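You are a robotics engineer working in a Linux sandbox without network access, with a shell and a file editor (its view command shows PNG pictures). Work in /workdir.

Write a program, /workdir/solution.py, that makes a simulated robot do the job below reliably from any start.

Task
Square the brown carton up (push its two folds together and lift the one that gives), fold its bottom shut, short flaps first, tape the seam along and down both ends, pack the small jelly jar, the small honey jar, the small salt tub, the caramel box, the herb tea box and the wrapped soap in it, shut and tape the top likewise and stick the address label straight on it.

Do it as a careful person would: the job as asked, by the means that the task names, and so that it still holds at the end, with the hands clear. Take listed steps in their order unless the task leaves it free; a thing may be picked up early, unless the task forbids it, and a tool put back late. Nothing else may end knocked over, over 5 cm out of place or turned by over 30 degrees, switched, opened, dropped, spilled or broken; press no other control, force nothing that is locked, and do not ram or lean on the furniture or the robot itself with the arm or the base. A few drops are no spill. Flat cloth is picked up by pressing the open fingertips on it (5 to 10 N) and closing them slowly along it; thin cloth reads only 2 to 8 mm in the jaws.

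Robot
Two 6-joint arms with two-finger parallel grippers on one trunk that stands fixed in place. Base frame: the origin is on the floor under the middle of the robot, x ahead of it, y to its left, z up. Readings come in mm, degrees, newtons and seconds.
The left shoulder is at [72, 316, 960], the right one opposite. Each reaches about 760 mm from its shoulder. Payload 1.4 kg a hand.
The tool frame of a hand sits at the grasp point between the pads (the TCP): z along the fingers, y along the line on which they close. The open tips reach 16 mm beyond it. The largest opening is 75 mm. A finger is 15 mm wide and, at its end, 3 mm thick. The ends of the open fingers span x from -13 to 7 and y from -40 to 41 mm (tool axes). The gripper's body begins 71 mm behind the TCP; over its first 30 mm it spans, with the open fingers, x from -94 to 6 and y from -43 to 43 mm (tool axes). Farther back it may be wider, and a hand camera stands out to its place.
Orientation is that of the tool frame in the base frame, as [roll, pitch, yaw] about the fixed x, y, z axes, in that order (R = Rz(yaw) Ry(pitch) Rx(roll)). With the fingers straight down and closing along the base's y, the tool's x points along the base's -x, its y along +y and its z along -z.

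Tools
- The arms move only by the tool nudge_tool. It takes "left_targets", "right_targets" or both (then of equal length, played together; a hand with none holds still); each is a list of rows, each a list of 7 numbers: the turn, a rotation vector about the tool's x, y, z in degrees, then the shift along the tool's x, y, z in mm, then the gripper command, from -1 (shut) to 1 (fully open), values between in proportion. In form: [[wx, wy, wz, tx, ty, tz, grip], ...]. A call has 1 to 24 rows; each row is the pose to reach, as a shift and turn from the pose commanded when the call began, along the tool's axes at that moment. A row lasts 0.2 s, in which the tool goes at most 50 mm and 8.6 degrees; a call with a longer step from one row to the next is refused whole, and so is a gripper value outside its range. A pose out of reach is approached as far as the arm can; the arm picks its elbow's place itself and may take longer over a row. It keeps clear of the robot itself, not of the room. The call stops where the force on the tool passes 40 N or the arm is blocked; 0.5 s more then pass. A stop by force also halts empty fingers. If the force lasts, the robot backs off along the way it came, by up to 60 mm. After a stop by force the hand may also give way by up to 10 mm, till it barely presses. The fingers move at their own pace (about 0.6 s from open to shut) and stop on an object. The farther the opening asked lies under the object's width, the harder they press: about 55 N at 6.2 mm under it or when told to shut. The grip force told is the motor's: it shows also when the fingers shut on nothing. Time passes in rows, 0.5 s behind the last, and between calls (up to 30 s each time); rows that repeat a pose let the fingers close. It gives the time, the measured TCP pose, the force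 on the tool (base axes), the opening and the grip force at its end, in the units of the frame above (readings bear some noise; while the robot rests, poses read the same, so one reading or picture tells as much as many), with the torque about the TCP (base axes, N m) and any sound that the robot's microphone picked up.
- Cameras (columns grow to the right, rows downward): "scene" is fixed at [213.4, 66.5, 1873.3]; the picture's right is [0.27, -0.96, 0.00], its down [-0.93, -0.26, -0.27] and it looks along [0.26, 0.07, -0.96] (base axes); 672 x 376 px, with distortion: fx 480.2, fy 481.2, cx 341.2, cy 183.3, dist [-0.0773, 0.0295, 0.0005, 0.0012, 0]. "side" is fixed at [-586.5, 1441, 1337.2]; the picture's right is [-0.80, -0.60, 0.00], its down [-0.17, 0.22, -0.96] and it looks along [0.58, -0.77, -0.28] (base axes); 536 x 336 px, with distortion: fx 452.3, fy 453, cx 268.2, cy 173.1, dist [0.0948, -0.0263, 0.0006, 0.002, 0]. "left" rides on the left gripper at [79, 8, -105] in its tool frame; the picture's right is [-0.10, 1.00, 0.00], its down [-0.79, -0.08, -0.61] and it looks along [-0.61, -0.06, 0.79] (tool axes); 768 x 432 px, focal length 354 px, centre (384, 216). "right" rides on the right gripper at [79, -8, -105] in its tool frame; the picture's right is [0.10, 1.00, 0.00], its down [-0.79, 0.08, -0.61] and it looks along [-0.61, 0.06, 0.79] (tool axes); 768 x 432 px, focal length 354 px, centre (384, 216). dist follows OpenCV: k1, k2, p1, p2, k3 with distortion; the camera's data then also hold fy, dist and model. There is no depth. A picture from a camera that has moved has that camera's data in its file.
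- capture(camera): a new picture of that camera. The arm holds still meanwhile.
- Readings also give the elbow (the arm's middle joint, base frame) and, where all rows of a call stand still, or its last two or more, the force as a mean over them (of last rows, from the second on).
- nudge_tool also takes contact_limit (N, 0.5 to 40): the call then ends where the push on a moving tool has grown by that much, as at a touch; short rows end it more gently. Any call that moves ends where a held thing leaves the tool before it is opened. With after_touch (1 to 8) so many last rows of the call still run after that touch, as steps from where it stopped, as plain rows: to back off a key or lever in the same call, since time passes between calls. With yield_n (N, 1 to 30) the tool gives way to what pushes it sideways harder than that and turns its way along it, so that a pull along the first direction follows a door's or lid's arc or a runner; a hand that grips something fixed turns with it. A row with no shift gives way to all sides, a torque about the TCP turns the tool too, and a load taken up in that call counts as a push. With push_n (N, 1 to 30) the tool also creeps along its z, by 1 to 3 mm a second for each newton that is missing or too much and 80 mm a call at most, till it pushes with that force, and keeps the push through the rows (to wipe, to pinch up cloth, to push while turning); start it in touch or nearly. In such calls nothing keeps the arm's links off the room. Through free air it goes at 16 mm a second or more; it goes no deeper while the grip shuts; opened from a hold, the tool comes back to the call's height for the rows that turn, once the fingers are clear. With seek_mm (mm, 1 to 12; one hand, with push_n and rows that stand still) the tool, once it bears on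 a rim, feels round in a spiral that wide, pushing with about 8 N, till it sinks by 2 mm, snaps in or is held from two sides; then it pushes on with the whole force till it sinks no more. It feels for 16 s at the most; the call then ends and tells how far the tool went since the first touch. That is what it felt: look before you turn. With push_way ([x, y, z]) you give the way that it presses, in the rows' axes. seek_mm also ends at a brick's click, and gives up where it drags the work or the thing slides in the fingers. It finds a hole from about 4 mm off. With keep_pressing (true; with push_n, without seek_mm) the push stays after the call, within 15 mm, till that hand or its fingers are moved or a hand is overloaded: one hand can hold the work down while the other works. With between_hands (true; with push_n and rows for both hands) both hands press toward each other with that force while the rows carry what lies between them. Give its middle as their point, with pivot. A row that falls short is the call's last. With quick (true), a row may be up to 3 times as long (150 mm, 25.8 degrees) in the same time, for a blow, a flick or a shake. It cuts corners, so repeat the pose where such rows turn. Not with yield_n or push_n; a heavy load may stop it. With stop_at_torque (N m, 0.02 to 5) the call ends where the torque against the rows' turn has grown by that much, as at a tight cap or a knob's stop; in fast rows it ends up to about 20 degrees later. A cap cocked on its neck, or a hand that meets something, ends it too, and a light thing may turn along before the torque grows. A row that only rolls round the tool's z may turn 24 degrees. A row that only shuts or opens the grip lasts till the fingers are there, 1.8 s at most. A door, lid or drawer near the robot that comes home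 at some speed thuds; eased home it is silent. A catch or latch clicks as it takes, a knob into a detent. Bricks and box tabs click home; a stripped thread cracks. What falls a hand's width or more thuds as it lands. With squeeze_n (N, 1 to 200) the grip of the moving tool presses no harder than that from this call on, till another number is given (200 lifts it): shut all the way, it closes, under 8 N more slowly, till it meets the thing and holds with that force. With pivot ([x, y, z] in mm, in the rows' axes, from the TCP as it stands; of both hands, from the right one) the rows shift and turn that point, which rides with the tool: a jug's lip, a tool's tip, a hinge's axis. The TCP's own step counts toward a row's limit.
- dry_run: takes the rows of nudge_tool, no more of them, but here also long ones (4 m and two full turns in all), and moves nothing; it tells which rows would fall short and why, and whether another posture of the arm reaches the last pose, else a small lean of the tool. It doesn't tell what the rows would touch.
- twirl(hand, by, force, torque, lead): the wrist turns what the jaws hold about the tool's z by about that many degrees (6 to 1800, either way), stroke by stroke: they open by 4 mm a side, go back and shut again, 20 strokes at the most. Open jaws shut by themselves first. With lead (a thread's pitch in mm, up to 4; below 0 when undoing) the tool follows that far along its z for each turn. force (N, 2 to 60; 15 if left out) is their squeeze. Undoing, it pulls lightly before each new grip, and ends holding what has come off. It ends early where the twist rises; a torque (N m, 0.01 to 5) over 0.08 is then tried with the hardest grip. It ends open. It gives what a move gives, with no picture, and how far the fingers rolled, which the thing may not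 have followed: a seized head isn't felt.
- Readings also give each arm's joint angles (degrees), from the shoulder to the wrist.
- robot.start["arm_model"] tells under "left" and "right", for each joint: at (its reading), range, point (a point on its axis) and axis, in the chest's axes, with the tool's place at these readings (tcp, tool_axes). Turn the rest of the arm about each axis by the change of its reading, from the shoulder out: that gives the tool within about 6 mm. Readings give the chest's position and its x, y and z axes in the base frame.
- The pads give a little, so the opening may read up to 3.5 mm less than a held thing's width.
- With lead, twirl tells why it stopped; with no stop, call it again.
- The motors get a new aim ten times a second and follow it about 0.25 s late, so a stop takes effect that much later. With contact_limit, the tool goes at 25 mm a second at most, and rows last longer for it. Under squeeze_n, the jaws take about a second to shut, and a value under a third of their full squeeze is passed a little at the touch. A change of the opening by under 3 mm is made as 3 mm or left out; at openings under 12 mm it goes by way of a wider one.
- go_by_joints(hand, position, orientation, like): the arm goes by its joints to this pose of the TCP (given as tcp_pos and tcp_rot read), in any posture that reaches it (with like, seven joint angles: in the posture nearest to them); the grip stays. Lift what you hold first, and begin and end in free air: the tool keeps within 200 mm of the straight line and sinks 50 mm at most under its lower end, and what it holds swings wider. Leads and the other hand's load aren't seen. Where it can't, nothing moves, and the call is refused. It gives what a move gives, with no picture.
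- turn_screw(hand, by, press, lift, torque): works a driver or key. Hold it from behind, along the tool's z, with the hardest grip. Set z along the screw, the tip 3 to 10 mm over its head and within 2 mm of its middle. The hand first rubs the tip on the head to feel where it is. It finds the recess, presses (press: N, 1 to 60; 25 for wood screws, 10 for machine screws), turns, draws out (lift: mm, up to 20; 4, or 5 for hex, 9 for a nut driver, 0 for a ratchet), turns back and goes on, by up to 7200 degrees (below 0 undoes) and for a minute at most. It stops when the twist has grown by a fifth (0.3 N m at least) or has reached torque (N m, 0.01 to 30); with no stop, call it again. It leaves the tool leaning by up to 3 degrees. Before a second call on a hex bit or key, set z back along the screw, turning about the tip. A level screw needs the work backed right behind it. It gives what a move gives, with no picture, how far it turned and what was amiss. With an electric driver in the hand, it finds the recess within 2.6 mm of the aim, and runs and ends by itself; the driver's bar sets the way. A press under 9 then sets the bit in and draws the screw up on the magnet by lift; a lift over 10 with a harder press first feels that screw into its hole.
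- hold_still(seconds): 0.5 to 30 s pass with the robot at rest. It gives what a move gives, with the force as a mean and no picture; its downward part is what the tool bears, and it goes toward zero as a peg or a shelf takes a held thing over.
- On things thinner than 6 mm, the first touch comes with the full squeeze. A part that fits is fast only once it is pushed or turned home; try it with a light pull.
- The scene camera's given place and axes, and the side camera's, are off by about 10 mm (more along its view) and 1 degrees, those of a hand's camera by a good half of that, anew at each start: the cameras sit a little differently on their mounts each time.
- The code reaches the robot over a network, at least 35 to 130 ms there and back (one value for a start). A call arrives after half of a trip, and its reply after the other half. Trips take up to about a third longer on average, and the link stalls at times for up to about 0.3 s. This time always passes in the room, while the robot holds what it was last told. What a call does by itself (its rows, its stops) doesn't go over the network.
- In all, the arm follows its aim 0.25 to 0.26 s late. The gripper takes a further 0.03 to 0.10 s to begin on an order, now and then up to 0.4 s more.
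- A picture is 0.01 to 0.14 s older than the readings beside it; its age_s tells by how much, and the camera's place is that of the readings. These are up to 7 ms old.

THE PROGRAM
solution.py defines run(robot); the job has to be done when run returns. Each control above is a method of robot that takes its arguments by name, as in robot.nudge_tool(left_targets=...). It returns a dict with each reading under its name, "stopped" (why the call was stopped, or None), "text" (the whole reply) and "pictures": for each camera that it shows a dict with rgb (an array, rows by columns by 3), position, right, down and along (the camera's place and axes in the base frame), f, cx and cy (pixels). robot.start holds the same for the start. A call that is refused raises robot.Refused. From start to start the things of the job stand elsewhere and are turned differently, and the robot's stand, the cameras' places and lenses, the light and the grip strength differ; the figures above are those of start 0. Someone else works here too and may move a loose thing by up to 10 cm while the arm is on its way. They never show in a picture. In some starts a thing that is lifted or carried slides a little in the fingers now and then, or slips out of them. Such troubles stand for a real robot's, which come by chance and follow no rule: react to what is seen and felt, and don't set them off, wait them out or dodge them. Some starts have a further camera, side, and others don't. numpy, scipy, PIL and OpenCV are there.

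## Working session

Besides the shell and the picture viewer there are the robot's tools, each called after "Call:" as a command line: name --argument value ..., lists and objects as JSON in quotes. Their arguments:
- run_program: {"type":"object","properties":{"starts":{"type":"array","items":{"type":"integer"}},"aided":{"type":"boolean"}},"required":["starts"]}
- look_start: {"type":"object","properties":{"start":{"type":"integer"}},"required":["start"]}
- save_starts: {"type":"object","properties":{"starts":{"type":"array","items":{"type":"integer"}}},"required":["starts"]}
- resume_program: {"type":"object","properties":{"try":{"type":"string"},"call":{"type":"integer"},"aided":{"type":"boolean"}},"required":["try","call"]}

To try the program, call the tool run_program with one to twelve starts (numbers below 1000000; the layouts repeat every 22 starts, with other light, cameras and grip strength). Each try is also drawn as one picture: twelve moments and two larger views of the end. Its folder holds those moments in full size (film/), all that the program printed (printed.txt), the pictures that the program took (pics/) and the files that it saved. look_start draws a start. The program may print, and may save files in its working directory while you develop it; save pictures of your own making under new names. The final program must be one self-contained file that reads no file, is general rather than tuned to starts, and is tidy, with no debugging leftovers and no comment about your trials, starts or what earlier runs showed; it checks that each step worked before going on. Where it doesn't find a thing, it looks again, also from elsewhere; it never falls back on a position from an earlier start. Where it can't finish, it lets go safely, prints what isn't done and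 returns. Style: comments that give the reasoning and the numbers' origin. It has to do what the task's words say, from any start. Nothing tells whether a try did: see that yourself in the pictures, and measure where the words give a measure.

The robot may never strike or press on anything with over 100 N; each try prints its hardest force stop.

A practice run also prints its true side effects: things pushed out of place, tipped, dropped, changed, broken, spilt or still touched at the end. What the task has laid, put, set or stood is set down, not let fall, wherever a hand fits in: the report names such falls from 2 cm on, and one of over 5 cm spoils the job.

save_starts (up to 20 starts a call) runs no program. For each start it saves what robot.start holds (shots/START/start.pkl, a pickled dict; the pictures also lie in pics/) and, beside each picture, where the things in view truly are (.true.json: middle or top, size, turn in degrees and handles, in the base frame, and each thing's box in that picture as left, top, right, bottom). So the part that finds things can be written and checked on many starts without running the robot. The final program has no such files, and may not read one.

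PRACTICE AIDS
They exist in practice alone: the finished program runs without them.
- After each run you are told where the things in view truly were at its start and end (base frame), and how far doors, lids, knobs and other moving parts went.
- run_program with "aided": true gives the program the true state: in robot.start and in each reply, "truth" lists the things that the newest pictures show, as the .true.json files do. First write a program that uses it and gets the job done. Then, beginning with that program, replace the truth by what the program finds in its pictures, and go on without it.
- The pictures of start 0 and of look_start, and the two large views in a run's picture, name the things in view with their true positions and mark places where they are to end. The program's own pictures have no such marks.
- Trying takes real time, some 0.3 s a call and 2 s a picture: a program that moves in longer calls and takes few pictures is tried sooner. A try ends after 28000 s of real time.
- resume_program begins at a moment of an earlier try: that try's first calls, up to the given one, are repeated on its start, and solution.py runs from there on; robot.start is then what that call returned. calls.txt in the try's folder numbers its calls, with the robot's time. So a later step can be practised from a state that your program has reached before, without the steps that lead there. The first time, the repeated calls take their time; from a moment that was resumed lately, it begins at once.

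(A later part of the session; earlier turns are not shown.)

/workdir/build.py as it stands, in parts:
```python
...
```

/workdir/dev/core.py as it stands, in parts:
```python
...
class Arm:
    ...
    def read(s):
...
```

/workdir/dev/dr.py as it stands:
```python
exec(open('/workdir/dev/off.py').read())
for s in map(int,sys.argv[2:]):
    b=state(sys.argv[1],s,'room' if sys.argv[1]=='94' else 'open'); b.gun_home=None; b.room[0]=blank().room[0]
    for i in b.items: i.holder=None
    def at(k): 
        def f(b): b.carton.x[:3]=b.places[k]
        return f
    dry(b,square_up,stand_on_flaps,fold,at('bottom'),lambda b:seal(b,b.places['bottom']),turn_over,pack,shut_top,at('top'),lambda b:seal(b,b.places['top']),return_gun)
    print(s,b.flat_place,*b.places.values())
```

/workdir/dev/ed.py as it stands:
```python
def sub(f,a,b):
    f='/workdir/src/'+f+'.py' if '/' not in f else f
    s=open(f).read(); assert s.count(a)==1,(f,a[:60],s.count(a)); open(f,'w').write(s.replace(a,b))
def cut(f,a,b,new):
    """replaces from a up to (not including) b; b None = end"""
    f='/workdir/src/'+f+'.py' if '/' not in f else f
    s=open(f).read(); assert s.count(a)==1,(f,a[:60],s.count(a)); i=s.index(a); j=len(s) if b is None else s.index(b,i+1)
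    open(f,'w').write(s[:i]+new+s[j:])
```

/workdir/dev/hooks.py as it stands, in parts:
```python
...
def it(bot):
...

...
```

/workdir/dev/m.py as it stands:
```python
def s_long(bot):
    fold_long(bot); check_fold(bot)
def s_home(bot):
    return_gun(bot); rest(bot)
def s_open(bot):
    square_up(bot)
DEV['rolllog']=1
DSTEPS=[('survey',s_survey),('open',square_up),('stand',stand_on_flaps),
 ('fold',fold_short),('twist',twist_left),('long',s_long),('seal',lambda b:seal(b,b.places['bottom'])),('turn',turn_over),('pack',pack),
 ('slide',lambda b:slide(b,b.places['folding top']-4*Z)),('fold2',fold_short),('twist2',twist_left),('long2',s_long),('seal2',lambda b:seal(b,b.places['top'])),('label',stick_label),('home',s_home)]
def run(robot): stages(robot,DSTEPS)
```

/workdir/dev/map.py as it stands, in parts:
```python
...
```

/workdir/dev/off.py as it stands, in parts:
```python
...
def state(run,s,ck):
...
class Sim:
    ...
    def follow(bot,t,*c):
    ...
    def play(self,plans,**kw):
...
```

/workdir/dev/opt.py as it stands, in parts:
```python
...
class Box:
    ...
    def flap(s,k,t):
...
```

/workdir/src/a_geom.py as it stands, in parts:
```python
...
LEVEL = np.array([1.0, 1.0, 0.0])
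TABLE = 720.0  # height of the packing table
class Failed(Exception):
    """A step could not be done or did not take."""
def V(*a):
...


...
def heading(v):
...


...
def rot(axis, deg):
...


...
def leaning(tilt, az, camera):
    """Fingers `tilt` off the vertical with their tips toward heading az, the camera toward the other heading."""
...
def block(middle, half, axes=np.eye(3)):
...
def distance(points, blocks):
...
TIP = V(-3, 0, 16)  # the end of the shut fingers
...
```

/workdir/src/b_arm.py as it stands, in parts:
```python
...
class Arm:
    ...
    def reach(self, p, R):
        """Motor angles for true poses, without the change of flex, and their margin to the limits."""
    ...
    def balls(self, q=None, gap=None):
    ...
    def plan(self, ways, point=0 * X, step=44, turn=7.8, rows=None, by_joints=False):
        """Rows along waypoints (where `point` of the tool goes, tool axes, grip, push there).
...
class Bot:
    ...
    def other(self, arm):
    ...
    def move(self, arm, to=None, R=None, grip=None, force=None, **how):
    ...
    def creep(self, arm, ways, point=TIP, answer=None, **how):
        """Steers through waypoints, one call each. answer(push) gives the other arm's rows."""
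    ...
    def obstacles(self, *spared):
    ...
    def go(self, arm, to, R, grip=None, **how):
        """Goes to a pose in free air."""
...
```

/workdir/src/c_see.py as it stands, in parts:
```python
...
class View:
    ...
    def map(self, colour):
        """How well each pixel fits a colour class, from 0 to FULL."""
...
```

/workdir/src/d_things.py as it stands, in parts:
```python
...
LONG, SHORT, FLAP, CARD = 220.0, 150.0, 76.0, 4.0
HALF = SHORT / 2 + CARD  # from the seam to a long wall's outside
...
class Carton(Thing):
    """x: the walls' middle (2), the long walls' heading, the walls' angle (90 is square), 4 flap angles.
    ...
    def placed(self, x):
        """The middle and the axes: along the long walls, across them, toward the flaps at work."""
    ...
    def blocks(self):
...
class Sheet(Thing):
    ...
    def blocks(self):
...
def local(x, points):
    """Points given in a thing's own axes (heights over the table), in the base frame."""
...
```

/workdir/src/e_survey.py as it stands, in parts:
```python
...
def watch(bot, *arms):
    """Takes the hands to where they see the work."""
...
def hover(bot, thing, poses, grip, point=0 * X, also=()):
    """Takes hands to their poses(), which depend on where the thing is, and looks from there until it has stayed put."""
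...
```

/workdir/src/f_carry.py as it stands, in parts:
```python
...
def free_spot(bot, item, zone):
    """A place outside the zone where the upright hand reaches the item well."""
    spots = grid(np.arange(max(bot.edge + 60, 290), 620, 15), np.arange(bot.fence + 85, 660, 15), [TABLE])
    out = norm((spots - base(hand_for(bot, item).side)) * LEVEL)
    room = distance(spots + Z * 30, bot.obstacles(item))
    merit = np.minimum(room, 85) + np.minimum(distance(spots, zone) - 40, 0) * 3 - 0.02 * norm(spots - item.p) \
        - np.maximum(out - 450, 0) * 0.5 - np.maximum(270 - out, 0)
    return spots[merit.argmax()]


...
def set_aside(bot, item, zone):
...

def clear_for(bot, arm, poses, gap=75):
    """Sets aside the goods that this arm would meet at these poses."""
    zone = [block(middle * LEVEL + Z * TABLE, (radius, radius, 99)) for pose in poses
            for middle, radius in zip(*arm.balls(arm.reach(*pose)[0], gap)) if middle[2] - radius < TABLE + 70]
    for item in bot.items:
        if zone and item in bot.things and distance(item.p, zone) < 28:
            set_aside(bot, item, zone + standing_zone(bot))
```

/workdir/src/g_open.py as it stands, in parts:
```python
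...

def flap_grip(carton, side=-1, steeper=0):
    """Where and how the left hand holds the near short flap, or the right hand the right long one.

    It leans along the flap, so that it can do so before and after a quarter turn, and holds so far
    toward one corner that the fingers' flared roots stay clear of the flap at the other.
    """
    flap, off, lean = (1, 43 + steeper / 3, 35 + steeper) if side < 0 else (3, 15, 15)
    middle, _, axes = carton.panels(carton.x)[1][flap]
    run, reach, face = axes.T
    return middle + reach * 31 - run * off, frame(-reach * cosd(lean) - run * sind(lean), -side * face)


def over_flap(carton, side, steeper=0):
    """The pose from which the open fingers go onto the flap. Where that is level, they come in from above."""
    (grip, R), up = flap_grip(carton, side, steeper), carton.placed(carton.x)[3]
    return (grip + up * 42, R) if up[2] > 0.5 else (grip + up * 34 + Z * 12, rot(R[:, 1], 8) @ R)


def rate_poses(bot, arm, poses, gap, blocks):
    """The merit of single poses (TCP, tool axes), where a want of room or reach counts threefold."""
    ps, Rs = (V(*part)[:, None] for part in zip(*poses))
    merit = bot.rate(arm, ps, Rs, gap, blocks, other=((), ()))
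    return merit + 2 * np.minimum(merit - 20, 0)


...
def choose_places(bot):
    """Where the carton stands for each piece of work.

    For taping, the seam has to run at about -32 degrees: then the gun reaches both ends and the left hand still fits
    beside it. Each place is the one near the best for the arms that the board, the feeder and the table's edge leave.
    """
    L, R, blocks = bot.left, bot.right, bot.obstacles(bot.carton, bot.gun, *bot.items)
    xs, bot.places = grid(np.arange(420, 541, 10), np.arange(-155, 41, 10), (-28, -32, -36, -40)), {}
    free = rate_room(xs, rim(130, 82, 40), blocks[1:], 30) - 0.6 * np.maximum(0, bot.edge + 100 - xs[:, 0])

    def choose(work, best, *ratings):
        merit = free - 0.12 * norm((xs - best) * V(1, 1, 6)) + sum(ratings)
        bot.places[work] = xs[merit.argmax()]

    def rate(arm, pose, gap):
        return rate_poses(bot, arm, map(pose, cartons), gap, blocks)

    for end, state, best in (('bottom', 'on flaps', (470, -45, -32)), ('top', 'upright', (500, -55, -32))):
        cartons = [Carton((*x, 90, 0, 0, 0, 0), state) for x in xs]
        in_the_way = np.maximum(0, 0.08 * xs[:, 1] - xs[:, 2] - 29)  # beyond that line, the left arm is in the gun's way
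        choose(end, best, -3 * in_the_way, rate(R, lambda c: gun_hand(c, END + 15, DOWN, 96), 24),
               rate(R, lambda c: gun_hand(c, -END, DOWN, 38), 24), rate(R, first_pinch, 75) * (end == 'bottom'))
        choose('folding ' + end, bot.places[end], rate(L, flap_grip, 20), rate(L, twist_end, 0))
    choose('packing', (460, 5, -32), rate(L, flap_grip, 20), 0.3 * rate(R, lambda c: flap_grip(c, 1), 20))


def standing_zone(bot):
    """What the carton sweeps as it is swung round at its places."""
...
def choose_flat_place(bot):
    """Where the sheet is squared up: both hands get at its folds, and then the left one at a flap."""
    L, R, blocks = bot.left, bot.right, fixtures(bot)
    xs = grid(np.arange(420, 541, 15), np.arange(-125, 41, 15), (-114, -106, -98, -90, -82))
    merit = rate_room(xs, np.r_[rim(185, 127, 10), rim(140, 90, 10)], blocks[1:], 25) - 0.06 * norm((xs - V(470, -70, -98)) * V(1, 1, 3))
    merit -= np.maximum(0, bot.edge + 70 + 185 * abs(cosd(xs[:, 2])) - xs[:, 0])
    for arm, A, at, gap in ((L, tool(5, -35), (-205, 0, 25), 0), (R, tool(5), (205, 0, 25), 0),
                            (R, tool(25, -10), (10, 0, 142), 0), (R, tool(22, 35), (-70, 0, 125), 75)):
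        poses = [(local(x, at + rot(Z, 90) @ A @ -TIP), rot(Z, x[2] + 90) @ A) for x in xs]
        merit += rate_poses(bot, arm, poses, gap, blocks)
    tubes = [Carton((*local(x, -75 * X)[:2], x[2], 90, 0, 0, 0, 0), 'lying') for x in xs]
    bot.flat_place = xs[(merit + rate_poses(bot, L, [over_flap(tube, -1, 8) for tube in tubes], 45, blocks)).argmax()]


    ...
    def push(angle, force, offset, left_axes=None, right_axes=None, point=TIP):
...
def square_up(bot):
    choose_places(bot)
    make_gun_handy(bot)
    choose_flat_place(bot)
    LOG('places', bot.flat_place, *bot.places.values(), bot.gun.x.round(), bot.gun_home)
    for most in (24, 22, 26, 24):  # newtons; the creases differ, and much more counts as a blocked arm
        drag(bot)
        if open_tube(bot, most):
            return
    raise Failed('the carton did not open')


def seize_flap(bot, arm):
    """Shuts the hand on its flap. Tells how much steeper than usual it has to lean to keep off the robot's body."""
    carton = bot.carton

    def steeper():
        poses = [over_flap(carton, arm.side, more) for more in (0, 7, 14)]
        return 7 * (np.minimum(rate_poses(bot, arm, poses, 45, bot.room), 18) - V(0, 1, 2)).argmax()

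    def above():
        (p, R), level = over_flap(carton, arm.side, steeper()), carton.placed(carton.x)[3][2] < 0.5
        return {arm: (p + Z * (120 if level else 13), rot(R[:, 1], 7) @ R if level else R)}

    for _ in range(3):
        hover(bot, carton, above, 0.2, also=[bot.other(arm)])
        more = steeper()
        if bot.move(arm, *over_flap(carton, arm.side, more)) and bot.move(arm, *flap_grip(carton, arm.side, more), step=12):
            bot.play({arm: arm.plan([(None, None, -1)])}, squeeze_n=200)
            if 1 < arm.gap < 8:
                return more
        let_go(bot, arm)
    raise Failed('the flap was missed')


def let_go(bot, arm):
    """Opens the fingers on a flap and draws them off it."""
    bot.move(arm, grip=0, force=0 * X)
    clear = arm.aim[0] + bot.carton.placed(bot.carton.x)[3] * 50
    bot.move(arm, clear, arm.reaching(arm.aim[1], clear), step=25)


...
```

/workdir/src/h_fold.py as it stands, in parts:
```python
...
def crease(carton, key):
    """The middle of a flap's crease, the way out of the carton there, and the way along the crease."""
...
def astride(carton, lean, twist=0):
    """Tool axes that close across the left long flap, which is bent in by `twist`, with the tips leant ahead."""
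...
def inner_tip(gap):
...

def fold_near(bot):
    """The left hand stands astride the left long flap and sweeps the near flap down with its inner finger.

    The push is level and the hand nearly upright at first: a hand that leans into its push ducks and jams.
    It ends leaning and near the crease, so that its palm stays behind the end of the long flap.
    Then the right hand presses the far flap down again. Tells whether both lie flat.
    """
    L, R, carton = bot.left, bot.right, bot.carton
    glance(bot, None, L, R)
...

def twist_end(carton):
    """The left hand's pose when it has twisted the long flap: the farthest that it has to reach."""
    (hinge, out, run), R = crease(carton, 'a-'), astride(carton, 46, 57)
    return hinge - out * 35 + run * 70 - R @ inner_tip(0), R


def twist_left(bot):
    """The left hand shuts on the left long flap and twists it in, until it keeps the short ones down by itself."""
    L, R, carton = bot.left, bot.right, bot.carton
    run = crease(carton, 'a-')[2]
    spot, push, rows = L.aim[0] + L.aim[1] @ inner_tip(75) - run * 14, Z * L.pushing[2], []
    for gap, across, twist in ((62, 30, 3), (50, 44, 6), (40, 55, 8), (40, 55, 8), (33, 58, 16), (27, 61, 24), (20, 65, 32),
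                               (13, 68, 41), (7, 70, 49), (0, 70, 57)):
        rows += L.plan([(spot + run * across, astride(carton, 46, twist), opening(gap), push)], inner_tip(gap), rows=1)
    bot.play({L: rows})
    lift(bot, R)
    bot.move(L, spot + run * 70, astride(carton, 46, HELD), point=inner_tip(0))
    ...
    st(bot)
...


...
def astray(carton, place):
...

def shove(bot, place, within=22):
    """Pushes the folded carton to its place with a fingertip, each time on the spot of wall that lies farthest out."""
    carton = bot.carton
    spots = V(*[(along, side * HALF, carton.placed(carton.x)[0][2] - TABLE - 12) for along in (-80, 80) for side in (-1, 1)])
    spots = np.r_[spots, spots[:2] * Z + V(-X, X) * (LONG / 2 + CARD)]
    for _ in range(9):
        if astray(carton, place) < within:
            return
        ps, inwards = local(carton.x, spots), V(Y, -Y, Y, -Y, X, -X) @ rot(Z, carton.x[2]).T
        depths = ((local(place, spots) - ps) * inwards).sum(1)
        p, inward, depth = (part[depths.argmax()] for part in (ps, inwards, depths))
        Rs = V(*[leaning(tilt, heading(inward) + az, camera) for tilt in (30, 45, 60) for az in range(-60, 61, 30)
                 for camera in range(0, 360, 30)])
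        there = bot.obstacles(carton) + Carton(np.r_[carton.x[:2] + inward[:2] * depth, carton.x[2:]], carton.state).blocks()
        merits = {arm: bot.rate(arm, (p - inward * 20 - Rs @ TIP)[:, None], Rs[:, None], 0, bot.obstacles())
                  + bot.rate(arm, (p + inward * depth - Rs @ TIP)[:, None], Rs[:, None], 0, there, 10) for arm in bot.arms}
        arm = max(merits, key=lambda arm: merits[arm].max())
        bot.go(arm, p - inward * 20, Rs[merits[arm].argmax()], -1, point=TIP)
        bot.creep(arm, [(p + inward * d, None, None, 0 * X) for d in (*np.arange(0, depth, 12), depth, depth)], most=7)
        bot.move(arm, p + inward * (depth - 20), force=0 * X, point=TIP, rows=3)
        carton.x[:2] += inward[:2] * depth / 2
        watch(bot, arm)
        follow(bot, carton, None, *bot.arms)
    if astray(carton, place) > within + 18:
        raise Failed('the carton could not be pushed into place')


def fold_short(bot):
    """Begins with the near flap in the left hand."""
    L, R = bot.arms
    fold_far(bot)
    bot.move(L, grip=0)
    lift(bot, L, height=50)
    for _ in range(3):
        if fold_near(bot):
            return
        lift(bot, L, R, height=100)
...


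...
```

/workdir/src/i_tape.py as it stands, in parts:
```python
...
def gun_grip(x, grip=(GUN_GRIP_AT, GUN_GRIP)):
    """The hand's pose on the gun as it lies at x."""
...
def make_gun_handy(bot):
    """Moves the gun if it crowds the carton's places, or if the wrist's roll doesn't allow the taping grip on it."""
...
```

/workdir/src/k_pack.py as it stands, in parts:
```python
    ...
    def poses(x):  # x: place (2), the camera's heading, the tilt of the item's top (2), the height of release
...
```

```bash
cd /workdir; export OMP_NUM_THREADS=1; cat > /tmp/e.py <<'E'
exec(open('/workdir/dev/ed.py').read())
cut('g_open','def over_flap','def rate_poses','''def flap_way(carton, side, steeper):
    """The poses by which the open fingers go onto the flap. Where that is level, they come down in front of it."""
    (grip, R), out = flap_grip(carton, side, steeper), carton.placed(carton.x)[3]
    if out[2] > 0.5:
        return [(grip + out * 55, R), (grip, R)]
    lean = rot(R[:, 1], 8 - steeper / 3) @ R
    return [(grip + out * 34 + Z * height, lean) for height in (130, 70, 12)] + [(grip, R)]


def rate_flap_ways(bot, arm, cartons, blocks):
    """For each carton, the merits of the ways onto its flap with the three leans of STEEPER."""
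    ways = [flap_way(carton, arm.side, steeper) for carton in cartons for steeper in STEEPER]
    return rate_poses(bot, arm, sum(ways, []), 45, blocks).reshape(len(cartons), len(STEEPER), -1).min(-1)


''')
sub('g_open','def flap_grip(carton, side=-1, steeper=0):','STEEPER = V(0, 7, 14)  # near the robot\'s body, the hand has to lean more\n\n\ndef flap_grip(carton, side=-1, steeper=0):')
sub('g_open',"rate_poses(bot, L, [over_flap(tube, -1, 8) for tube in tubes], 45, blocks)).argmax()]","1.5 * rate_flap_ways(bot, L, tubes, blocks).max(1)).argmax()]")
cut('g_open','''    """Shuts the hand on its flap. Tells how much''','def let_go','''    """Shuts the hand on its flap. Tells how much steeper than usual it leans."""
    carton = bot.carton

    def steeper():
        return STEEPER[(np.minimum(rate_flap_ways(bot, arm, [carton], bot.room)[0], 26) - STEEPER / 5).argmax()]

    for _ in range(3):
        hover(bot, carton, lambda: {arm: flap_way(carton, arm.side, steeper())[0]}, 0.2, also=[bot.other(arm)])
        more = steeper()
        *way, grip = flap_way(carton, arm.side, more)
        if bot.play({arm: arm.plan(way)}) and bot.move(arm, *grip, step=12):
            bot.play({arm: arm.plan([(None, None, -1)])}, squeeze_n=200)
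            if 1 < arm.gap < 8:
                return more
        let_go(bot, arm)
    raise Failed('the flap was missed')


''')
sub('g_open',"rate(L, flap_grip, 20), rate(L, twist_end, 0))","rate(L, flap_grip, 20), 3 * rate(L, twist_end, 0))")
cut('h_fold','def shove','def fold_short','''def shove(bot, place, within=22):
    """Pushes the folded carton to its place with a fingertip, each time on the spot of wall that lies farthest out."""
    carton = bot.carton
    spots = V(*[(along, side * HALF, carton.placed(carton.x)[0][2] - TABLE - 12) for along in (-80, 80) for side in (-1, 1)])
    spots = np.r_[spots, spots[:2] * Z + V(-X, X) * (LONG / 2 + CARD)]

    def best_push(p, inward, depth):
        Rs = V(*[leaning(tilt, heading(inward) + az, camera) for tilt in (-15, 5, 30, 45, 60) for az in range(-60, 61, 30)
                 for camera in range(0, 360, 30)])
        there = bot.obstacles(carton) + Carton(np.r_[carton.x[:2] + inward[:2] * depth, carton.x[2:]], carton.state).blocks()
        merits = V(*[np.minimum(bot.rate(arm, (p - inward * 20 - Rs @ TIP)[:, None], Rs[:, None], 0, bot.obstacles()),
                                bot.rate(arm, (p + inward * depth - Rs @ TIP)[:, None], Rs[:, None], 0, there, 10) + 10)
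                     for arm in bot.arms])
        i, j = np.unravel_index(merits.argmax(), merits.shape)
        return depth + 5 * min(0, merits[i, j] - 22), bot.arms[i], Rs[j], p, inward, depth

    for _ in range(10):
        if astray(carton, place) < within:
            return
        ps, inwards = local(carton.x, spots), V(Y, -Y, Y, -Y, X, -X) @ rot(Z, carton.x[2]).T
        depths = np.minimum(((local(place, spots) - ps) * inwards).sum(1), 50)
        merit, arm, R, p, inward, depth = max((best_push(*push) for push in zip(ps, inwards, depths) if push[2] > 0),
                                              key=lambda push: push[0])
        if merit < -30:
            break
        bot.go(arm, p - inward * 20, R, -1, point=TIP)
        bot.creep(arm, [(p + inward * d, None, None, 0 * X) for d in (*np.arange(0, depth, 12), depth, depth)], most=7)
        bot.move(arm, p + inward * (depth - 20), force=0 * X, point=TIP, rows=3)
        carton.x[:2] += inward[:2] * depth / 2
        watch(bot, arm)
        follow(bot, carton, None, *bot.arms)
    if astray(carton, place) > within + 18:
        raise Failed('the carton could not be pushed into place')


''')
sub('h_fold',"depths = np.minimum(((local(place, spots) - ps) * inwards).sum(1), 50)","depths = ((local(place, spots) - ps) * inwards).sum(1)\n        depths *= min(1, 50 / depths.max())")
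E
python3 /tmp/e.py; (python3 dev/dr.py 94 5 7 > /tmp/a.txt 2>&1 &  python3 dev/dr.py 94 12 0 > /tmp/b.txt 2>&1; wait); cat /tmp/a.txt /tmp/b.txt | tail -30| sed 's/\. / /g; s/  */ /g'; python3 build.py dev/m.py
```

```text
FAILED the left hand cannot reach [414 -66 944.]
t147 fold_nearL:J3=0 
5 [ 435 -110 -106.] [ 490 -125 -36.] [ 470 -125 -32.] [ 490 -125 -36.] [ 490 -125 -36.] [440 5 -32.]
t718 standR:J4=2 
7 [480 10 -98.] [480 -45 -32.] [480 -45 -32.] [500 -55 -32.] [500 -55 -32.] [480 5 -32.]
t658 
12 [495 -5 -90.] [480 -45 -32.] [480 -45 -32.] [500 -55 -32.] [500 -55 -32.] [460 5 -32.]
t798 lay_gunR:herb 15=-8 standR:J4=1 let_goR:J4=4 
0 [ 435 -65 -106.] [480 -45 -32.] [480 -45 -32.] [500 -55 -32.] [500 -55 -32.] [460 5 -32.]
2887 lines
```

```bash
cd /workdir; export OMP_NUM_THREADS=1; cat > /tmp/e.py <<'E'
exec(open('/workdir/dev/ed.py').read())
sub('h_fold','''"""The left hand's pose when it has twisted the long flap: the farthest that it has to reach."""''','''"""The left hand's pose when it has twisted the long flap, which is the farthest that it reaches, and 25 mm more."""''')
sub('h_fold','return hinge - out * 35 + run * 70 - R','return hinge - out * 60 + run * 70 - R')
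cut('f_carry','def clear_for',None,'''def hand_zone(arm, poses):
    """Where goods would be in the way of the open hand at these poses."""
    return [block(middle * LEVEL + Z * TABLE, (radius, radius, 99)) for pose in poses
            for middle, radius in zip(*arm.balls(arm.reach(*pose)[0], 75)) if middle[2] - radius < TABLE + 70]


def clear_for(bot, arm, poses):
    zone = hand_zone(arm, poses)
    for item in bot.items:
        if zone and item in bot.things and distance(item.p, zone) < 28:
            set_aside(bot, item, zone + standing_zone(bot))
''')
sub('f_carry',"""    room = distance(spots + Z * 30, bot.obstacles(item))
""","""    room, zone = distance(spots + Z * 30, bot.obstacles(item)), zone + hand_zone(bot.right, [gun_grip(bot.gun.x)])
""")
sub('i_tape',"""        make_gun_handy(bot)
        if seize_gun""","""        make_gun_handy(bot)
        clear_for(bot, bot.right, [gun_grip(bot.gun.x)])
        if seize_gun""")
E
python3 /tmp/e.py; (python3 dev/dr.py 94 5 7 > /tmp/a.txt 2>&1 &  python3 dev/dr.py 94 10 0 > /tmp/b.txt 2>&1; wait); cat /tmp/a.txt /tmp/b.txt | tail -30| sed 's/\. / /g; s/  */ /g'; python3 build.py dev/m.py
```

```text
FAILED the left hand cannot reach [414 -66 944.]
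t147 fold_nearL:J3=0 
5 [ 435 -110 -106.] [ 490 -125 -36.] [ 470 -125 -32.] [ 490 -125 -36.] [ 490 -125 -36.] [440 5 -32.]
t718 standR:J4=2 
7 [480 10 -98.] [480 -45 -32.] [480 -45 -32.] [500 -55 -32.] [500 -55 -32.] [480 5 -32.]
FAILED the carton could not be pushed into place
t805 
10 [ 450 -65 -106.] [480 -45 -32.] [480 -45 -32.] [500 -55 -32.] [500 -55 -32.] [460 5 -32.]
t796 standR:J4=1 let_goR:J4=4 
0 [ 435 -65 -106.] [480 -45 -32.] [480 -45 -32.] [500 -55 -32.] [500 -55 -32.] [460 5 -32.]
2892 lines
```

```bash
cd /workdir; export OMP_NUM_THREADS=1; cat > /tmp/e.py <<'E'
exec(open('/workdir/dev/ed.py').read())
cut('h_fold','def twist_end','def twist_left','')
sub('h_fold','def fold_near(bot):','''def sweep_end(carton):
    """The left hand's pose 15 mm beyond the farthest that it reaches in folding."""
    (hinge, out, run), R = crease(carton, 'a-'), astride(carton, 15)
    return hinge - out * 57 + run * 14 + Z * 46 - R @ inner_tip(75), R


def fold_near(bot):''')
sub('g_open',"3 * rate(L, twist_end, 0))","rate(L, sweep_end, 75))")
E
python3 /tmp/e.py; cat > /tmp/t.py <<'E'
exec(open('/workdir/dev/off.py').read())
b=state(94,7,'room'); L,R=b.arms
for x in((450,-25,-29),(470,-25,-29),(480,-45,-32),(480,-45,-36),(470,-65,-32),(470,-125,-32)): print(x,L.reach(*sweep_end(Carton((*x,90,0,0,0,0),'on flaps')))[1].round())
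E
python3 /tmp/t.py; (python3 dev/dr.py 94 5 > /tmp/a.txt 2>&1 &  python3 dev/dr.py 94 7 > /tmp/b.txt 2>&1; wait); cat /tmp/a.txt /tmp/b.txt | tail -30| sed 's/\. / /g; s/  */ /g'; python3 build.py dev/m.py
```

```text
(450, -25, -29) 21.0
(470, -25, -29) 17.0
(480, -45, -32) 7.0
(480, -45, -36) 4.0
(470, -65, -32) 4.0
(470, -125, -32) -42.0
t670 
5 [ 435 -110 -106.] [ 490 -125 -36.] [430 -85 -36.] [ 490 -125 -36.] [ 450 -105 -36.] [440 5 -32.]
t718 standR:J4=2 
7 [480 10 -98.] [480 -45 -32.] [480 -25 -28.] [500 -55 -32.] [500 -55 -32.] [480 5 -32.]
2892 lines
```

Call:
run_program --starts '[1,5,9,13,14,15,16,17,18,19,20,21]' --aided true

```text
start 1: the program ran to its end; ended at 273 s after 180 calls; force stops 0; side effects: parcel left bottom is still touched; parcel back bottom is still touched; picture: runs/096_start1/film.png
truly, at the start (base frame, mm): brown carton middle [539.0, -40.0, 722.0], turned -100.0 degrees; small jelly jar middle [438.0, 242.0, 751.0], turned -137.0 degrees; brown carton inside top [495.0, -32.0, 798.0], turned -100.0 degrees; small honey jar middle [545.0, 364.0, 751.0], turned -42.0 degrees; small salt tub middle [525.0, 496.0, 750.0], turned 70.0 degrees; caramel box middle [377.0, -52.0, 750.0], turned -107.0 degrees; herb tea box middle [419.0, -373.0, 752.0], turned -89.0 degrees; wrapped soap middle [419.0, -461.0, 737.0], turned -116.0 degrees; address label middle [659.0, 353.0, 795.0], turned -99.0 degrees; brown carton back bottom flap middle [427.0, -173.0, 731.0], turned to 0.0 degrees (shut 90.0, open 0.0); brown carton right bottom flap middle [425.0, -208.0, 724.0], turned to -0.0 degrees (shut 90.0, open 0.0); brown carton front bottom flap middle [452.0, -25.0, 722.0], turned to 0.0 degrees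 (shut 90.0, open 0.0); brown carton left bottom flap middle [461.0, 9.0, 728.0], turned to 0.0 degrees (shut 90.0, open 0.0); brown carton back wall middle [514.0, -188.0, 731.0], turned to 178.0 degrees (shut 90.0, open 0.0); brown carton left wall middle [545.0, -5.0, 728.0], turned to 2.0 degrees (shut 90.0, open 0.0); brown carton back top flap middle [602.0, -203.0, 731.0], turned to 0.0 degrees (shut 90.0, open 0.0)
truly, at the end (base frame, mm): brown carton middle [413.0, -95.0, 845.0], turned -48.0 degrees; small jelly jar middle [438.0, 288.0, 751.0], turned -138.0 degrees; brown carton inside top [458.0, -54.0, 909.0], turned -48.0 degrees; small honey jar middle [545.0, 364.0, 751.0], turned -42.0 degrees; small salt tub middle [525.0, 496.0, 750.0], turned 70.0 degrees; caramel box middle [405.0, -559.0, 750.0], turned -92.0 degrees; herb tea box middle [419.0, -373.0, 752.0], turned -89.0 degrees; wrapped soap middle [419.0, -461.0, 737.0], turned -116.0 degrees; address label middle [659.0, 353.0, 795.0], turned -99.0 degrees; brown carton back bottom flap middle [500.0, -24.0, 967.0], turned to 18.0 degrees (shut 90.0, open 0.0); brown carton left bottom flap middle [408.0, 9.0, 886.0], turned to 131.2 degrees (shut 90.0, open 0.0); brown carton left wall middle [394.0, 35.0, 866.0], turned to 87.3 degrees (shut 90.0, open 0.0); brown carton right bottom flap middle [512.0, -109.0, 906.0], turned to 97.8 degrees (shut 90.0, open 0.0); brown carton back wall middle [526.0, 0.0, 887.0], turned to 92.7 degrees (shut 90.0, open 0.0); brown carton front bottom flap middle [395.0, -112.0, 930.0], turned to -0.4 degrees (shut 90.0, open 0.0); brown carton right wall middle [545.0, -130.0, 865.0], turned to 87.3 degrees (shut 90.0, open 0.0)
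truly, parts that move: brown carton back bottom flap turns from 90 (shut) to 0 (open) degrees: 0 at the start, -1.4 to 19.1 on the way, 18 at the end; brown carton right bottom flap turns from 90 (shut) to 0 (open) degrees: -0 at the start, -0 to 117.1 on the way, 97.8 at the end; brown carton front bottom flap turns from 90 (shut) to 0 (open) degrees: 0 at the start, -0.4 to 0.5 on the way, -0.4 at the end; brown carton left bottom flap turns from 90 (shut) to 0 (open) degrees: 0 at the start, -4.7 to 136.4 on the way, 131.2 at the end; brown carton back wall turns from 90 (shut) to 0 (open) degrees: 178 at the start, 45 to 178 on the way, 92.7 at the end; brown carton left wall turns from 90 (shut) to 0 (open) degrees: 2 at the start, 2 to 135 on the way, 87.3 at the end; brown carton back top flap turns from 90 (shut) to 0 (open) degrees: 0 at the start, 0 to 0.5 on the way, 0.5 at the end; brown carton right wall turns from 90 (shut) to 0 (open) degrees: 2 at the start, 2 to 135 on the way, 87.3 at the end
FAILED twist Failed('the long flap is not in the fingers')

start 5: the program ran to its end; ended at 254 s after 168 calls; force stops 0; side effects: parcel back bottom is still touched; picture: runs/096_start5/film.png
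truly, at the start (base frame, mm): brown carton middle [375.0, 41.0, 722.0], turned -71.0 degrees; small jelly jar middle [425.0, 487.0, 751.0], turned -49.0 degrees; brown carton inside top [333.0, 26.0, 798.0], turned -71.0 degrees; small honey jar middle [332.0, 524.0, 751.0], turned 158.0 degrees; small salt tub middle [342.0, 341.0, 750.0], turned 165.0 degrees; caramel box middle [320.0, -279.0, 750.0], turned 98.0 degrees; herb tea box middle [358.0, -371.0, 752.0], turned -66.0 degrees; wrapped soap middle [341.0, -502.0, 737.0], turned -157.0 degrees; address label middle [467.0, 282.0, 795.0], turned -115.0 degrees; brown carton back bottom flap middle [340.0, -130.0, 731.0], turned to 0.0 degrees (shut 90.0, open 0.0); brown carton front bottom flap middle [291.0, 12.0, 722.0], turned to 0.0 degrees (shut 90.0, open 0.0); brown carton left bottom flap middle [283.0, 46.0, 728.0], turned to 0.0 degrees (shut 90.0, open 0.0); brown carton back wall middle [424.0, -101.0, 731.0], turned to 178.0 degrees (shut 90.0, open 0.0); brown carton left wall middle [364.0, 74.0, 728.0], turned to 2.0 degrees (shut 90.0, open 0.0); label feeder middle [491.0, 270.0, 757.0], turned -115.0 degrees; brown carton back top flap middle [508.0, -72.0, 731.0], turned to 0.0 degrees (shut 90.0, open 0.0)
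truly, at the end (base frame, mm): brown carton middle [448.0, -27.0, 722.0], turned -98.0 degrees; small jelly jar middle [425.0, 487.0, 751.0], turned -49.0 degrees; brown carton inside top [404.0, -20.0, 799.0], turned -98.0 degrees; small honey jar middle [332.0, 524.0, 751.0], turned 158.0 degrees; small salt tub middle [342.0, 341.0, 750.0], turned 165.0 degrees; caramel box middle [429.0, -561.0, 750.0], turned 93.0 degrees; herb tea box middle [358.0, -371.0, 752.0], turned -66.0 degrees; wrapped soap middle [341.0, -502.0, 737.0], turned -157.0 degrees; address label middle [467.0, 282.0, 795.0], turned -115.0 degrees; brown carton back bottom flap middle [361.0, -4.0, 872.0], turned to 4.9 degrees (shut 90.0, open 0.0); brown carton left bottom flap middle [381.0, 101.0, 798.0], turned to 0.0 degrees (shut 90.0, open 0.0); brown carton back wall middle [449.0, -17.0, 875.0], turned to 86.4 degrees (shut 90.0, open 0.0); brown carton right bottom flap middle [348.0, -120.0, 798.0], turned to -0.0 degrees (shut 90.0, open 0.0); brown carton left wall middle [465.0, 89.0, 799.0], turned to 93.6 degrees (shut 90.0, open 0.0); brown carton front bottom flap middle [360.0, -14.0, 722.0], turned to 0.3 degrees (shut 90.0, open 0.0); brown carton right wall middle [432.0, -133.0, 799.0], turned to 93.6 degrees (shut 90.0, open 0.0)
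truly, parts that move: brown carton back bottom flap turns from 90 (shut) to 0 (open) degrees: 0 at the start, 0 to 5.1 on the way, 4.9 at the end; brown carton front bottom flap turns from 90 (shut) to 0 (open) degrees: 0 at the start, 0 to 0.3 on the way, 0.3 at the end; brown carton left bottom flap turns from 90 (shut) to 0 (open) degrees: 0 at the start, 0 to 0 on the way, 0 at the end; brown carton back wall turns from 90 (shut) to 0 (open) degrees: 178 at the start, 45 to 178 on the way, 86.4 at the end; brown carton left wall turns from 90 (shut) to 0 (open) degrees: 2 at the start, 2 to 135 on the way, 93.6 at the end; brown carton back top flap turns from 90 (shut) to 0 (open) degrees: 0 at the start, 0 to 0 on the way, 0 at the end; brown carton left top flap turns from 90 (shut) to 0 (open) degrees: 0 at the start, 0 to 0.2 on the way, 0.2 at the end; brown carton right bottom flap turns from 90 (shut) to 0 (open) degrees: -0 at the start, -0 to -0 on the way, -0 at the end
FAILED stand Failed('the flap was missed')

start 9: the program ran to its end; ended at 342 s after 261 calls; force stops 1, the hardest at 52 N; side effects: none; picture: runs/096_start9/film.png
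truly, at the start (base frame, mm): brown carton middle [477.0, 170.0, 722.0], turned -54.0 degrees; small jelly jar middle [419.0, 429.0, 751.0], turned -41.0 degrees; brown carton inside top [441.0, 144.0, 798.0], turned -54.0 degrees; small honey jar middle [410.0, 520.0, 751.0], turned 40.0 degrees; small salt tub middle [551.0, 598.0, 750.0], turned -99.0 degrees; caramel box middle [364.0, 2.0, 750.0], turned -71.0 degrees; herb tea box middle [366.0, -135.0, 752.0], turned -157.0 degrees; wrapped soap middle [386.0, -399.0, 737.0], turned -124.0 degrees; address label middle [563.0, 470.0, 795.0], turned -73.0 degrees; brown carton front bottom flap middle [405.0, 119.0, 722.0], turned to 0.0 degrees (shut 90.0, open 0.0); brown carton left bottom flap middle [388.0, 149.0, 728.0], turned to 0.0 degrees (shut 90.0, open 0.0); brown carton back bottom flap middle [493.0, -3.0, 731.0], turned to 0.0 degrees (shut 90.0, open 0.0); brown carton right bottom flap middle [516.0, -29.0, 724.0], turned to -0.0 degrees (shut 90.0, open 0.0); brown carton left wall middle [457.0, 199.0, 728.0], turned to 2.0 degrees (shut 90.0, open 0.0); brown carton back wall middle [565.0, 49.0, 731.0], turned to 178.0 degrees (shut 90.0, open 0.0); brown carton left top flap middle [526.0, 249.0, 728.0], turned to 0.0 degrees (shut 90.0, open 0.0)
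truly, at the end (base frame, mm): brown carton middle [314.0, 70.0, 846.0], turned -102.0 degrees; small jelly jar middle [419.0, 429.0, 751.0], turned -41.0 degrees; brown carton inside top [389.0, 55.0, 891.0], turned -102.0 degrees; small honey jar middle [410.0, 520.0, 751.0], turned 40.0 degrees; small salt tub middle [551.0, 598.0, 750.0], turned -99.0 degrees; caramel box middle [490.0, -323.0, 750.0], turned -71.0 degrees; herb tea box middle [386.0, -260.0, 752.0], turned -156.0 degrees; wrapped soap middle [386.0, -399.0, 737.0], turned -124.0 degrees; address label middle [563.0, 470.0, 795.0], turned -73.0 degrees; brown carton back bottom flap middle [465.0, 45.0, 935.0], turned to 1.5 degrees (shut 90.0, open 0.0); brown carton right bottom flap middle [373.0, -18.0, 910.0], turned to 63.6 degrees (shut 90.0, open 0.0); brown carton left bottom flap middle [406.0, 131.0, 904.0], turned to 73.6 degrees (shut 90.0, open 0.0); brown carton front bottom flap middle [286.0, 76.0, 922.0], turned to -49.5 degrees (shut 90.0, open 0.0); brown carton back wall middle [466.0, 45.0, 846.0], turned to 87.9 degrees (shut 90.0, open 0.0); brown carton right wall middle [368.0, -52.0, 846.0], turned to 92.1 degrees (shut 90.0, open 0.0); brown carton left wall middle [413.0, 167.0, 846.0], turned to 92.1 degrees (shut 90.0, open 0.0)
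truly, parts that move: brown carton front bottom flap turns from 90 (shut) to 0 (open) degrees: 0 at the start, -86.1 to 0.3 on the way, -49.5 at the end; brown carton left bottom flap turns from 90 (shut) to 0 (open) degrees: 0 at the start, -4.6 to 127.2 on the way, 73.6 at the end; brown carton back bottom flap turns from 90 (shut) to 0 (open) degrees: 0 at the start, -6.5 to 11.1 on the way, 1.5 at the end; brown carton right bottom flap turns from 90 (shut) to 0 (open) degrees: -0 at the start, -0 to 124.3 on the way, 63.6 at the end; brown carton left wall turns from 90 (shut) to 0 (open) degrees: 2 at the start, 2 to 135 on the way, 92.1 at the end; brown carton back wall turns from 90 (shut) to 0 (open) degrees: 178 at the start, 45 to 178 on the way, 87.9 at the end; brown carton left top flap turns from 90 (shut) to 0 (open) degrees: 0 at the start, 0 to 0.5 on the way, 0.5 at the end; brown carton front top flap turns from 90 (shut) to 0 (open) degrees: 0 at the start, -11.2 to 0 on the way, -11.2 at the end
FAILED fold Failed('the short flaps did not fold')

start 13: the program ran to its end; ended at 275 s after 198 calls; force stops 0; side effects: parcel left bottom is still touched; parcel back bottom is still touched; picture: runs/096_start13/film.png
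truly, at the start (base frame, mm): brown carton middle [458.0, 78.0, 722.0], turned -99.0 degrees; small jelly jar middle [520.0, 467.0, 751.0], turned 168.0 degrees; brown carton inside top [414.0, 84.0, 798.0], turned -99.0 degrees; small honey jar middle [360.0, 385.0, 751.0], turned 32.0 degrees; small salt tub middle [430.0, 295.0, 750.0], turned -96.0 degrees; caramel box middle [397.0, -253.0, 750.0], turned -8.0 degrees; herb tea box middle [379.0, -349.0, 752.0], turned -65.0 degrees; wrapped soap middle [381.0, -507.0, 737.0], turned -6.0 degrees; address label middle [585.0, 334.0, 795.0], turned -88.0 degrees; brown carton back bottom flap middle [348.0, -57.0, 731.0], turned to 0.0 degrees (shut 90.0, open 0.0); brown carton back wall middle [436.0, -71.0, 731.0], turned to 178.0 degrees (shut 90.0, open 0.0); brown carton left bottom flap middle [380.0, 125.0, 728.0], turned to 0.0 degrees (shut 90.0, open 0.0); brown carton front bottom flap middle [371.0, 91.0, 722.0], turned to 0.0 degrees (shut 90.0, open 0.0); brown carton left wall middle [464.0, 112.0, 728.0], turned to 2.0 degrees (shut 90.0, open 0.0); brown carton back top flap middle [524.0, -84.0, 731.0], turned to 0.0 degrees (shut 90.0, open 0.0); brown carton left top flap middle [548.0, 100.0, 728.0], turned to 0.0 degrees (shut 90.0, open 0.0)
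truly, at the end (base frame, mm): brown carton middle [388.0, -100.0, 846.0], turned -41.0 degrees; small jelly jar middle [520.0, 467.0, 751.0], turned 168.0 degrees; brown carton inside top [430.0, -56.0, 911.0], turned -41.0 degrees; small honey jar middle [360.0, 385.0, 751.0], turned 32.0 degrees; small salt tub middle [399.0, 510.0, 750.0], turned -96.0 degrees; caramel box middle [457.0, -319.0, 750.0], turned -7.0 degrees; herb tea box middle [379.0, -349.0, 752.0], turned -65.0 degrees; wrapped soap middle [381.0, -507.0, 737.0], turned -6.0 degrees; address label middle [585.0, 334.0, 795.0], turned -88.0 degrees; brown carton left bottom flap middle [376.0, -5.0, 900.0], turned to 116.1 degrees (shut 90.0, open 0.0); brown carton back bottom flap middle [471.0, -23.0, 972.0], turned to 13.4 degrees (shut 90.0, open 0.0); brown carton back wall middle [491.0, 5.0, 891.0], turned to 92.5 degrees (shut 90.0, open 0.0); brown carton left wall middle [356.0, 27.0, 873.0], turned to 87.5 degrees (shut 90.0, open 0.0); brown carton right bottom flap middle [488.0, -107.0, 911.0], turned to 87.7 degrees (shut 90.0, open 0.0); brown carton back top flap middle [505.0, 27.0, 806.0], turned to 0.9 degrees (shut 90.0, open 0.0); brown carton front bottom flap middle [374.0, -122.0, 930.0], turned to -1.0 degrees (shut 90.0, open 0.0)
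truly, parts that move: brown carton back bottom flap turns from 90 (shut) to 0 (open) degrees: 0 at the start, -1.5 to 16.6 on the way, 13.4 at the end; brown carton back wall turns from 90 (shut) to 0 (open) degrees: 178 at the start, 45 to 178 on the way, 92.5 at the end; brown carton left bottom flap turns from 90 (shut) to 0 (open) degrees: 0 at the start, -3.2 to 138.1 on the way, 116.1 at the end; brown carton front bottom flap turns from 90 (shut) to 0 (open) degrees: 0 at the start, -4.7 to 0.7 on the way, -1 at the end; brown carton left wall turns from 90 (shut) to 0 (open) degrees: 2 at the start, 2 to 135 on the way, 87.5 at the end; brown carton back top flap turns from 90 (shut) to 0 (open) degrees: 0 at the start, 0 to 0.9 on the way, 0.9 at the end; brown carton left top flap turns from 90 (shut) to 0 (open) degrees: 0 at the start, 0 to 0.6 on the way, 0.6 at the end; brown carton right bottom flap turns from 90 (shut) to 0 (open) degrees: -0 at the start, -0 to 117.4 on the way, 87.7 at the end
FAILED twist Failed('the long flap is not in the fingers')

start 14: the program ran to its end; ended at 337 s after 224 calls; force stops 0; side effects: parcel left bottom is still touched; parcel back bottom is still touched; picture: runs/096_start14/film.png
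truly, at the start (base frame, mm): brown carton middle [459.0, 228.0, 722.0], turned -63.0 degrees; small jelly jar middle [320.0, 163.0, 751.0], turned -97.0 degrees; brown carton inside top [419.0, 208.0, 798.0], turned -63.0 degrees; small honey jar middle [337.0, 466.0, 751.0], turned -79.0 degrees; small salt tub middle [395.0, 702.0, 750.0], turned -75.0 degrees; caramel box middle [318.0, 17.0, 750.0], turned -112.0 degrees; herb tea box middle [345.0, -109.0, 752.0], turned 135.0 degrees; wrapped soap middle [372.0, -259.0, 737.0], turned 83.0 degrees; address label middle [450.0, 529.0, 795.0], turned -74.0 degrees; brown carton left bottom flap middle [368.0, 221.0, 728.0], turned to 0.0 degrees (shut 90.0, open 0.0); brown carton back bottom flap middle [447.0, 54.0, 731.0], turned to 0.0 degrees (shut 90.0, open 0.0); brown carton left wall middle [443.0, 259.0, 728.0], turned to 2.0 degrees (shut 90.0, open 0.0); brown carton front bottom flap middle [380.0, 188.0, 722.0], turned to 0.0 degrees (shut 90.0, open 0.0); brown carton right bottom flap middle [466.0, 25.0, 724.0], turned to -0.0 degrees (shut 90.0, open 0.0); brown carton left top flap middle [519.0, 297.0, 728.0], turned to 0.0 degrees (shut 90.0, open 0.0); label feeder middle [475.0, 537.0, 757.0], turned -74.0 degrees
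truly, at the end (base frame, mm): brown carton middle [404.0, -98.0, 846.0], turned -46.0 degrees; small jelly jar middle [342.0, 368.0, 751.0], turned -98.0 degrees; brown carton inside top [451.0, -54.0, 906.0], turned -46.0 degrees; small honey jar middle [337.0, 466.0, 751.0], turned -79.0 degrees; small salt tub middle [395.0, 702.0, 750.0], turned -75.0 degrees; caramel box middle [448.0, -355.0, 750.0], turned -113.0 degrees; herb tea box middle [345.0, -368.0, 752.0], turned 135.0 degrees; wrapped soap middle [407.0, -412.0, 737.0], turned 98.0 degrees; address label middle [450.0, 529.0, 795.0], turned -74.0 degrees; brown carton back bottom flap middle [496.0, -21.0, 962.0], turned to 17.5 degrees (shut 90.0, open 0.0); brown carton left bottom flap middle [400.0, 4.0, 887.0], turned to 125.1 degrees (shut 90.0, open 0.0); brown carton left wall middle [383.0, 32.0, 863.0], turned to 87.2 degrees (shut 90.0, open 0.0); brown carton back wall middle [517.0, 0.0, 880.0], turned to 92.8 degrees (shut 90.0, open 0.0); brown carton right bottom flap middle [509.0, -108.0, 895.0], turned to 110.4 degrees (shut 90.0, open 0.0); brown carton front bottom flap middle [391.0, -112.0, 932.0], turned to 0.5 degrees (shut 90.0, open 0.0); brown carton right wall middle [538.0, -130.0, 862.0], turned to 87.2 degrees (shut 90.0, open 0.0)
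truly, parts that move: brown carton left bottom flap turns from 90 (shut) to 0 (open) degrees: 0 at the start, -5 to 148.7 on the way, 125.1 at the end; brown carton back bottom flap turns from 90 (shut) to 0 (open) degrees: 0 at the start, -1.4 to 20.5 on the way, 17.5 at the end; brown carton left wall turns from 90 (shut) to 0 (open) degrees: 2 at the start, 2 to 135 on the way, 87.2 at the end; brown carton front bottom flap turns from 90 (shut) to 0 (open) degrees: 0 at the start, -0.5 to 0.5 on the way, 0.5 at the end; brown carton right bottom flap turns from 90 (shut) to 0 (open) degrees: -0 at the start, -0 to 117.1 on the way, 110.4 at the end; brown carton left top flap turns from 90 (shut) to 0 (open) degrees: 0 at the start, 0 to 1.1 on the way, 1.1 at the end; brown carton front top flap turns from 90 (shut) to 0 (open) degrees: 0 at the start, 0 to 0 on the way, 0 at the end; brown carton back wall turns from 90 (shut) to 0 (open) degrees: 178 at the start, 45 to 178 on the way, 92.8 at the end
FAILED twist Failed('the long flap is not in the fingers')

start 15: the program ran to its end; ended at 226 s after 145 calls; force stops 0; side effects: none; picture: runs/096_start15/film.png
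truly, at the start (base frame, mm): brown carton middle [514.0, 193.0, 722.0], turned -101.0 degrees; small jelly jar middle [414.0, 375.0, 751.0], turned 143.0 degrees; brown carton inside top [470.0, 201.0, 798.0], turned -101.0 degrees; small honey jar middle [424.0, 482.0, 751.0], turned 60.0 degrees; small salt tub middle [605.0, 549.0, 750.0], turned -17.0 degrees; caramel box middle [449.0, -266.0, 750.0], turned 98.0 degrees; herb tea box middle [405.0, -102.0, 752.0], turned -83.0 degrees; wrapped soap middle [424.0, -353.0, 737.0], turned 176.0 degrees; address label middle [705.0, 433.0, 795.0], turned -123.0 degrees; brown carton right bottom flap middle [395.0, 28.0, 724.0], turned to -0.0 degrees (shut 90.0, open 0.0); brown carton back bottom flap middle [398.0, 63.0, 731.0], turned to 0.0 degrees (shut 90.0, open 0.0); brown carton left bottom flap middle [437.0, 244.0, 728.0], turned to 0.0 degrees (shut 90.0, open 0.0); brown carton front bottom flap middle [427.0, 210.0, 722.0], turned to 0.0 degrees (shut 90.0, open 0.0); brown carton back wall middle [485.0, 46.0, 731.0], turned to 178.0 degrees (shut 90.0, open 0.0); brown carton left wall middle [521.0, 227.0, 728.0], turned to 2.0 degrees (shut 90.0, open 0.0); brown carton back top flap middle [573.0, 29.0, 731.0], turned to 0.0 degrees (shut 90.0, open 0.0)
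truly, at the end (base frame, mm): brown carton middle [513.0, 80.0, 722.0], turned -109.0 degrees; small jelly jar middle [414.0, 375.0, 751.0], turned 143.0 degrees; brown carton inside top [471.0, 95.0, 798.0], turned -109.0 degrees; small honey jar middle [424.0, 482.0, 751.0], turned 60.0 degrees; small salt tub middle [605.0, 549.0, 750.0], turned -17.0 degrees; caramel box middle [449.0, -266.0, 750.0], turned 98.0 degrees; herb tea box middle [415.0, -468.0, 752.0], turned -83.0 degrees; wrapped soap middle [424.0, -353.0, 737.0], turned 176.0 degrees; address label middle [705.0, 433.0, 795.0], turned -123.0 degrees; brown carton left bottom flap middle [466.0, 203.0, 798.0], turned to 0.8 degrees (shut 90.0, open 0.0); brown carton front bottom flap middle [429.0, 110.0, 722.0], turned to 0.1 degrees (shut 90.0, open 0.0); brown carton left wall middle [547.0, 175.0, 798.0], turned to 81.4 degrees (shut 90.0, open 0.0); brown carton back bottom flap middle [422.0, 89.0, 873.0], turned to 1.0 degrees (shut 90.0, open 0.0); brown carton right bottom flap middle [392.0, -7.0, 797.0], turned to -0.0 degrees (shut 90.0, open 0.0); brown carton back wall middle [506.0, 59.0, 874.0], turned to 98.6 degrees (shut 90.0, open 0.0); brown carton left top flap middle [627.0, 147.0, 798.0], turned to 0.8 degrees (shut 90.0, open 0.0)
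truly, parts that move: brown carton right bottom flap turns from 90 (shut) to 0 (open) degrees: -0 at the start, -0 to -0 on the way, -0 at the end; brown carton back bottom flap turns from 90 (shut) to 0 (open) degrees: 0 at the start, 0 to 1.2 on the way, 1 at the end; brown carton left bottom flap turns from 90 (shut) to 0 (open) degrees: 0 at the start, -0.9 to 0.8 on the way, 0.8 at the end; brown carton front bottom flap turns from 90 (shut) to 0 (open) degrees: 0 at the start, 0 to 0.1 on the way, 0.1 at the end; brown carton back wall turns from 90 (shut) to 0 (open) degrees: 178 at the start, 45 to 178 on the way, 98.6 at the end; brown carton left wall turns from 90 (shut) to 0 (open) degrees: 2 at the start, 2 to 135 on the way, 81.4 at the end; brown carton back top flap turns from 90 (shut) to 0 (open) degrees: 0 at the start, 0 to 0 on the way, -0 at the end; brown carton left top flap turns from 90 (shut) to 0 (open) degrees: 0 at the start, 0 to 0.8 on the way, 0.8 at the end
FAILED stand Failed('the flap was missed')

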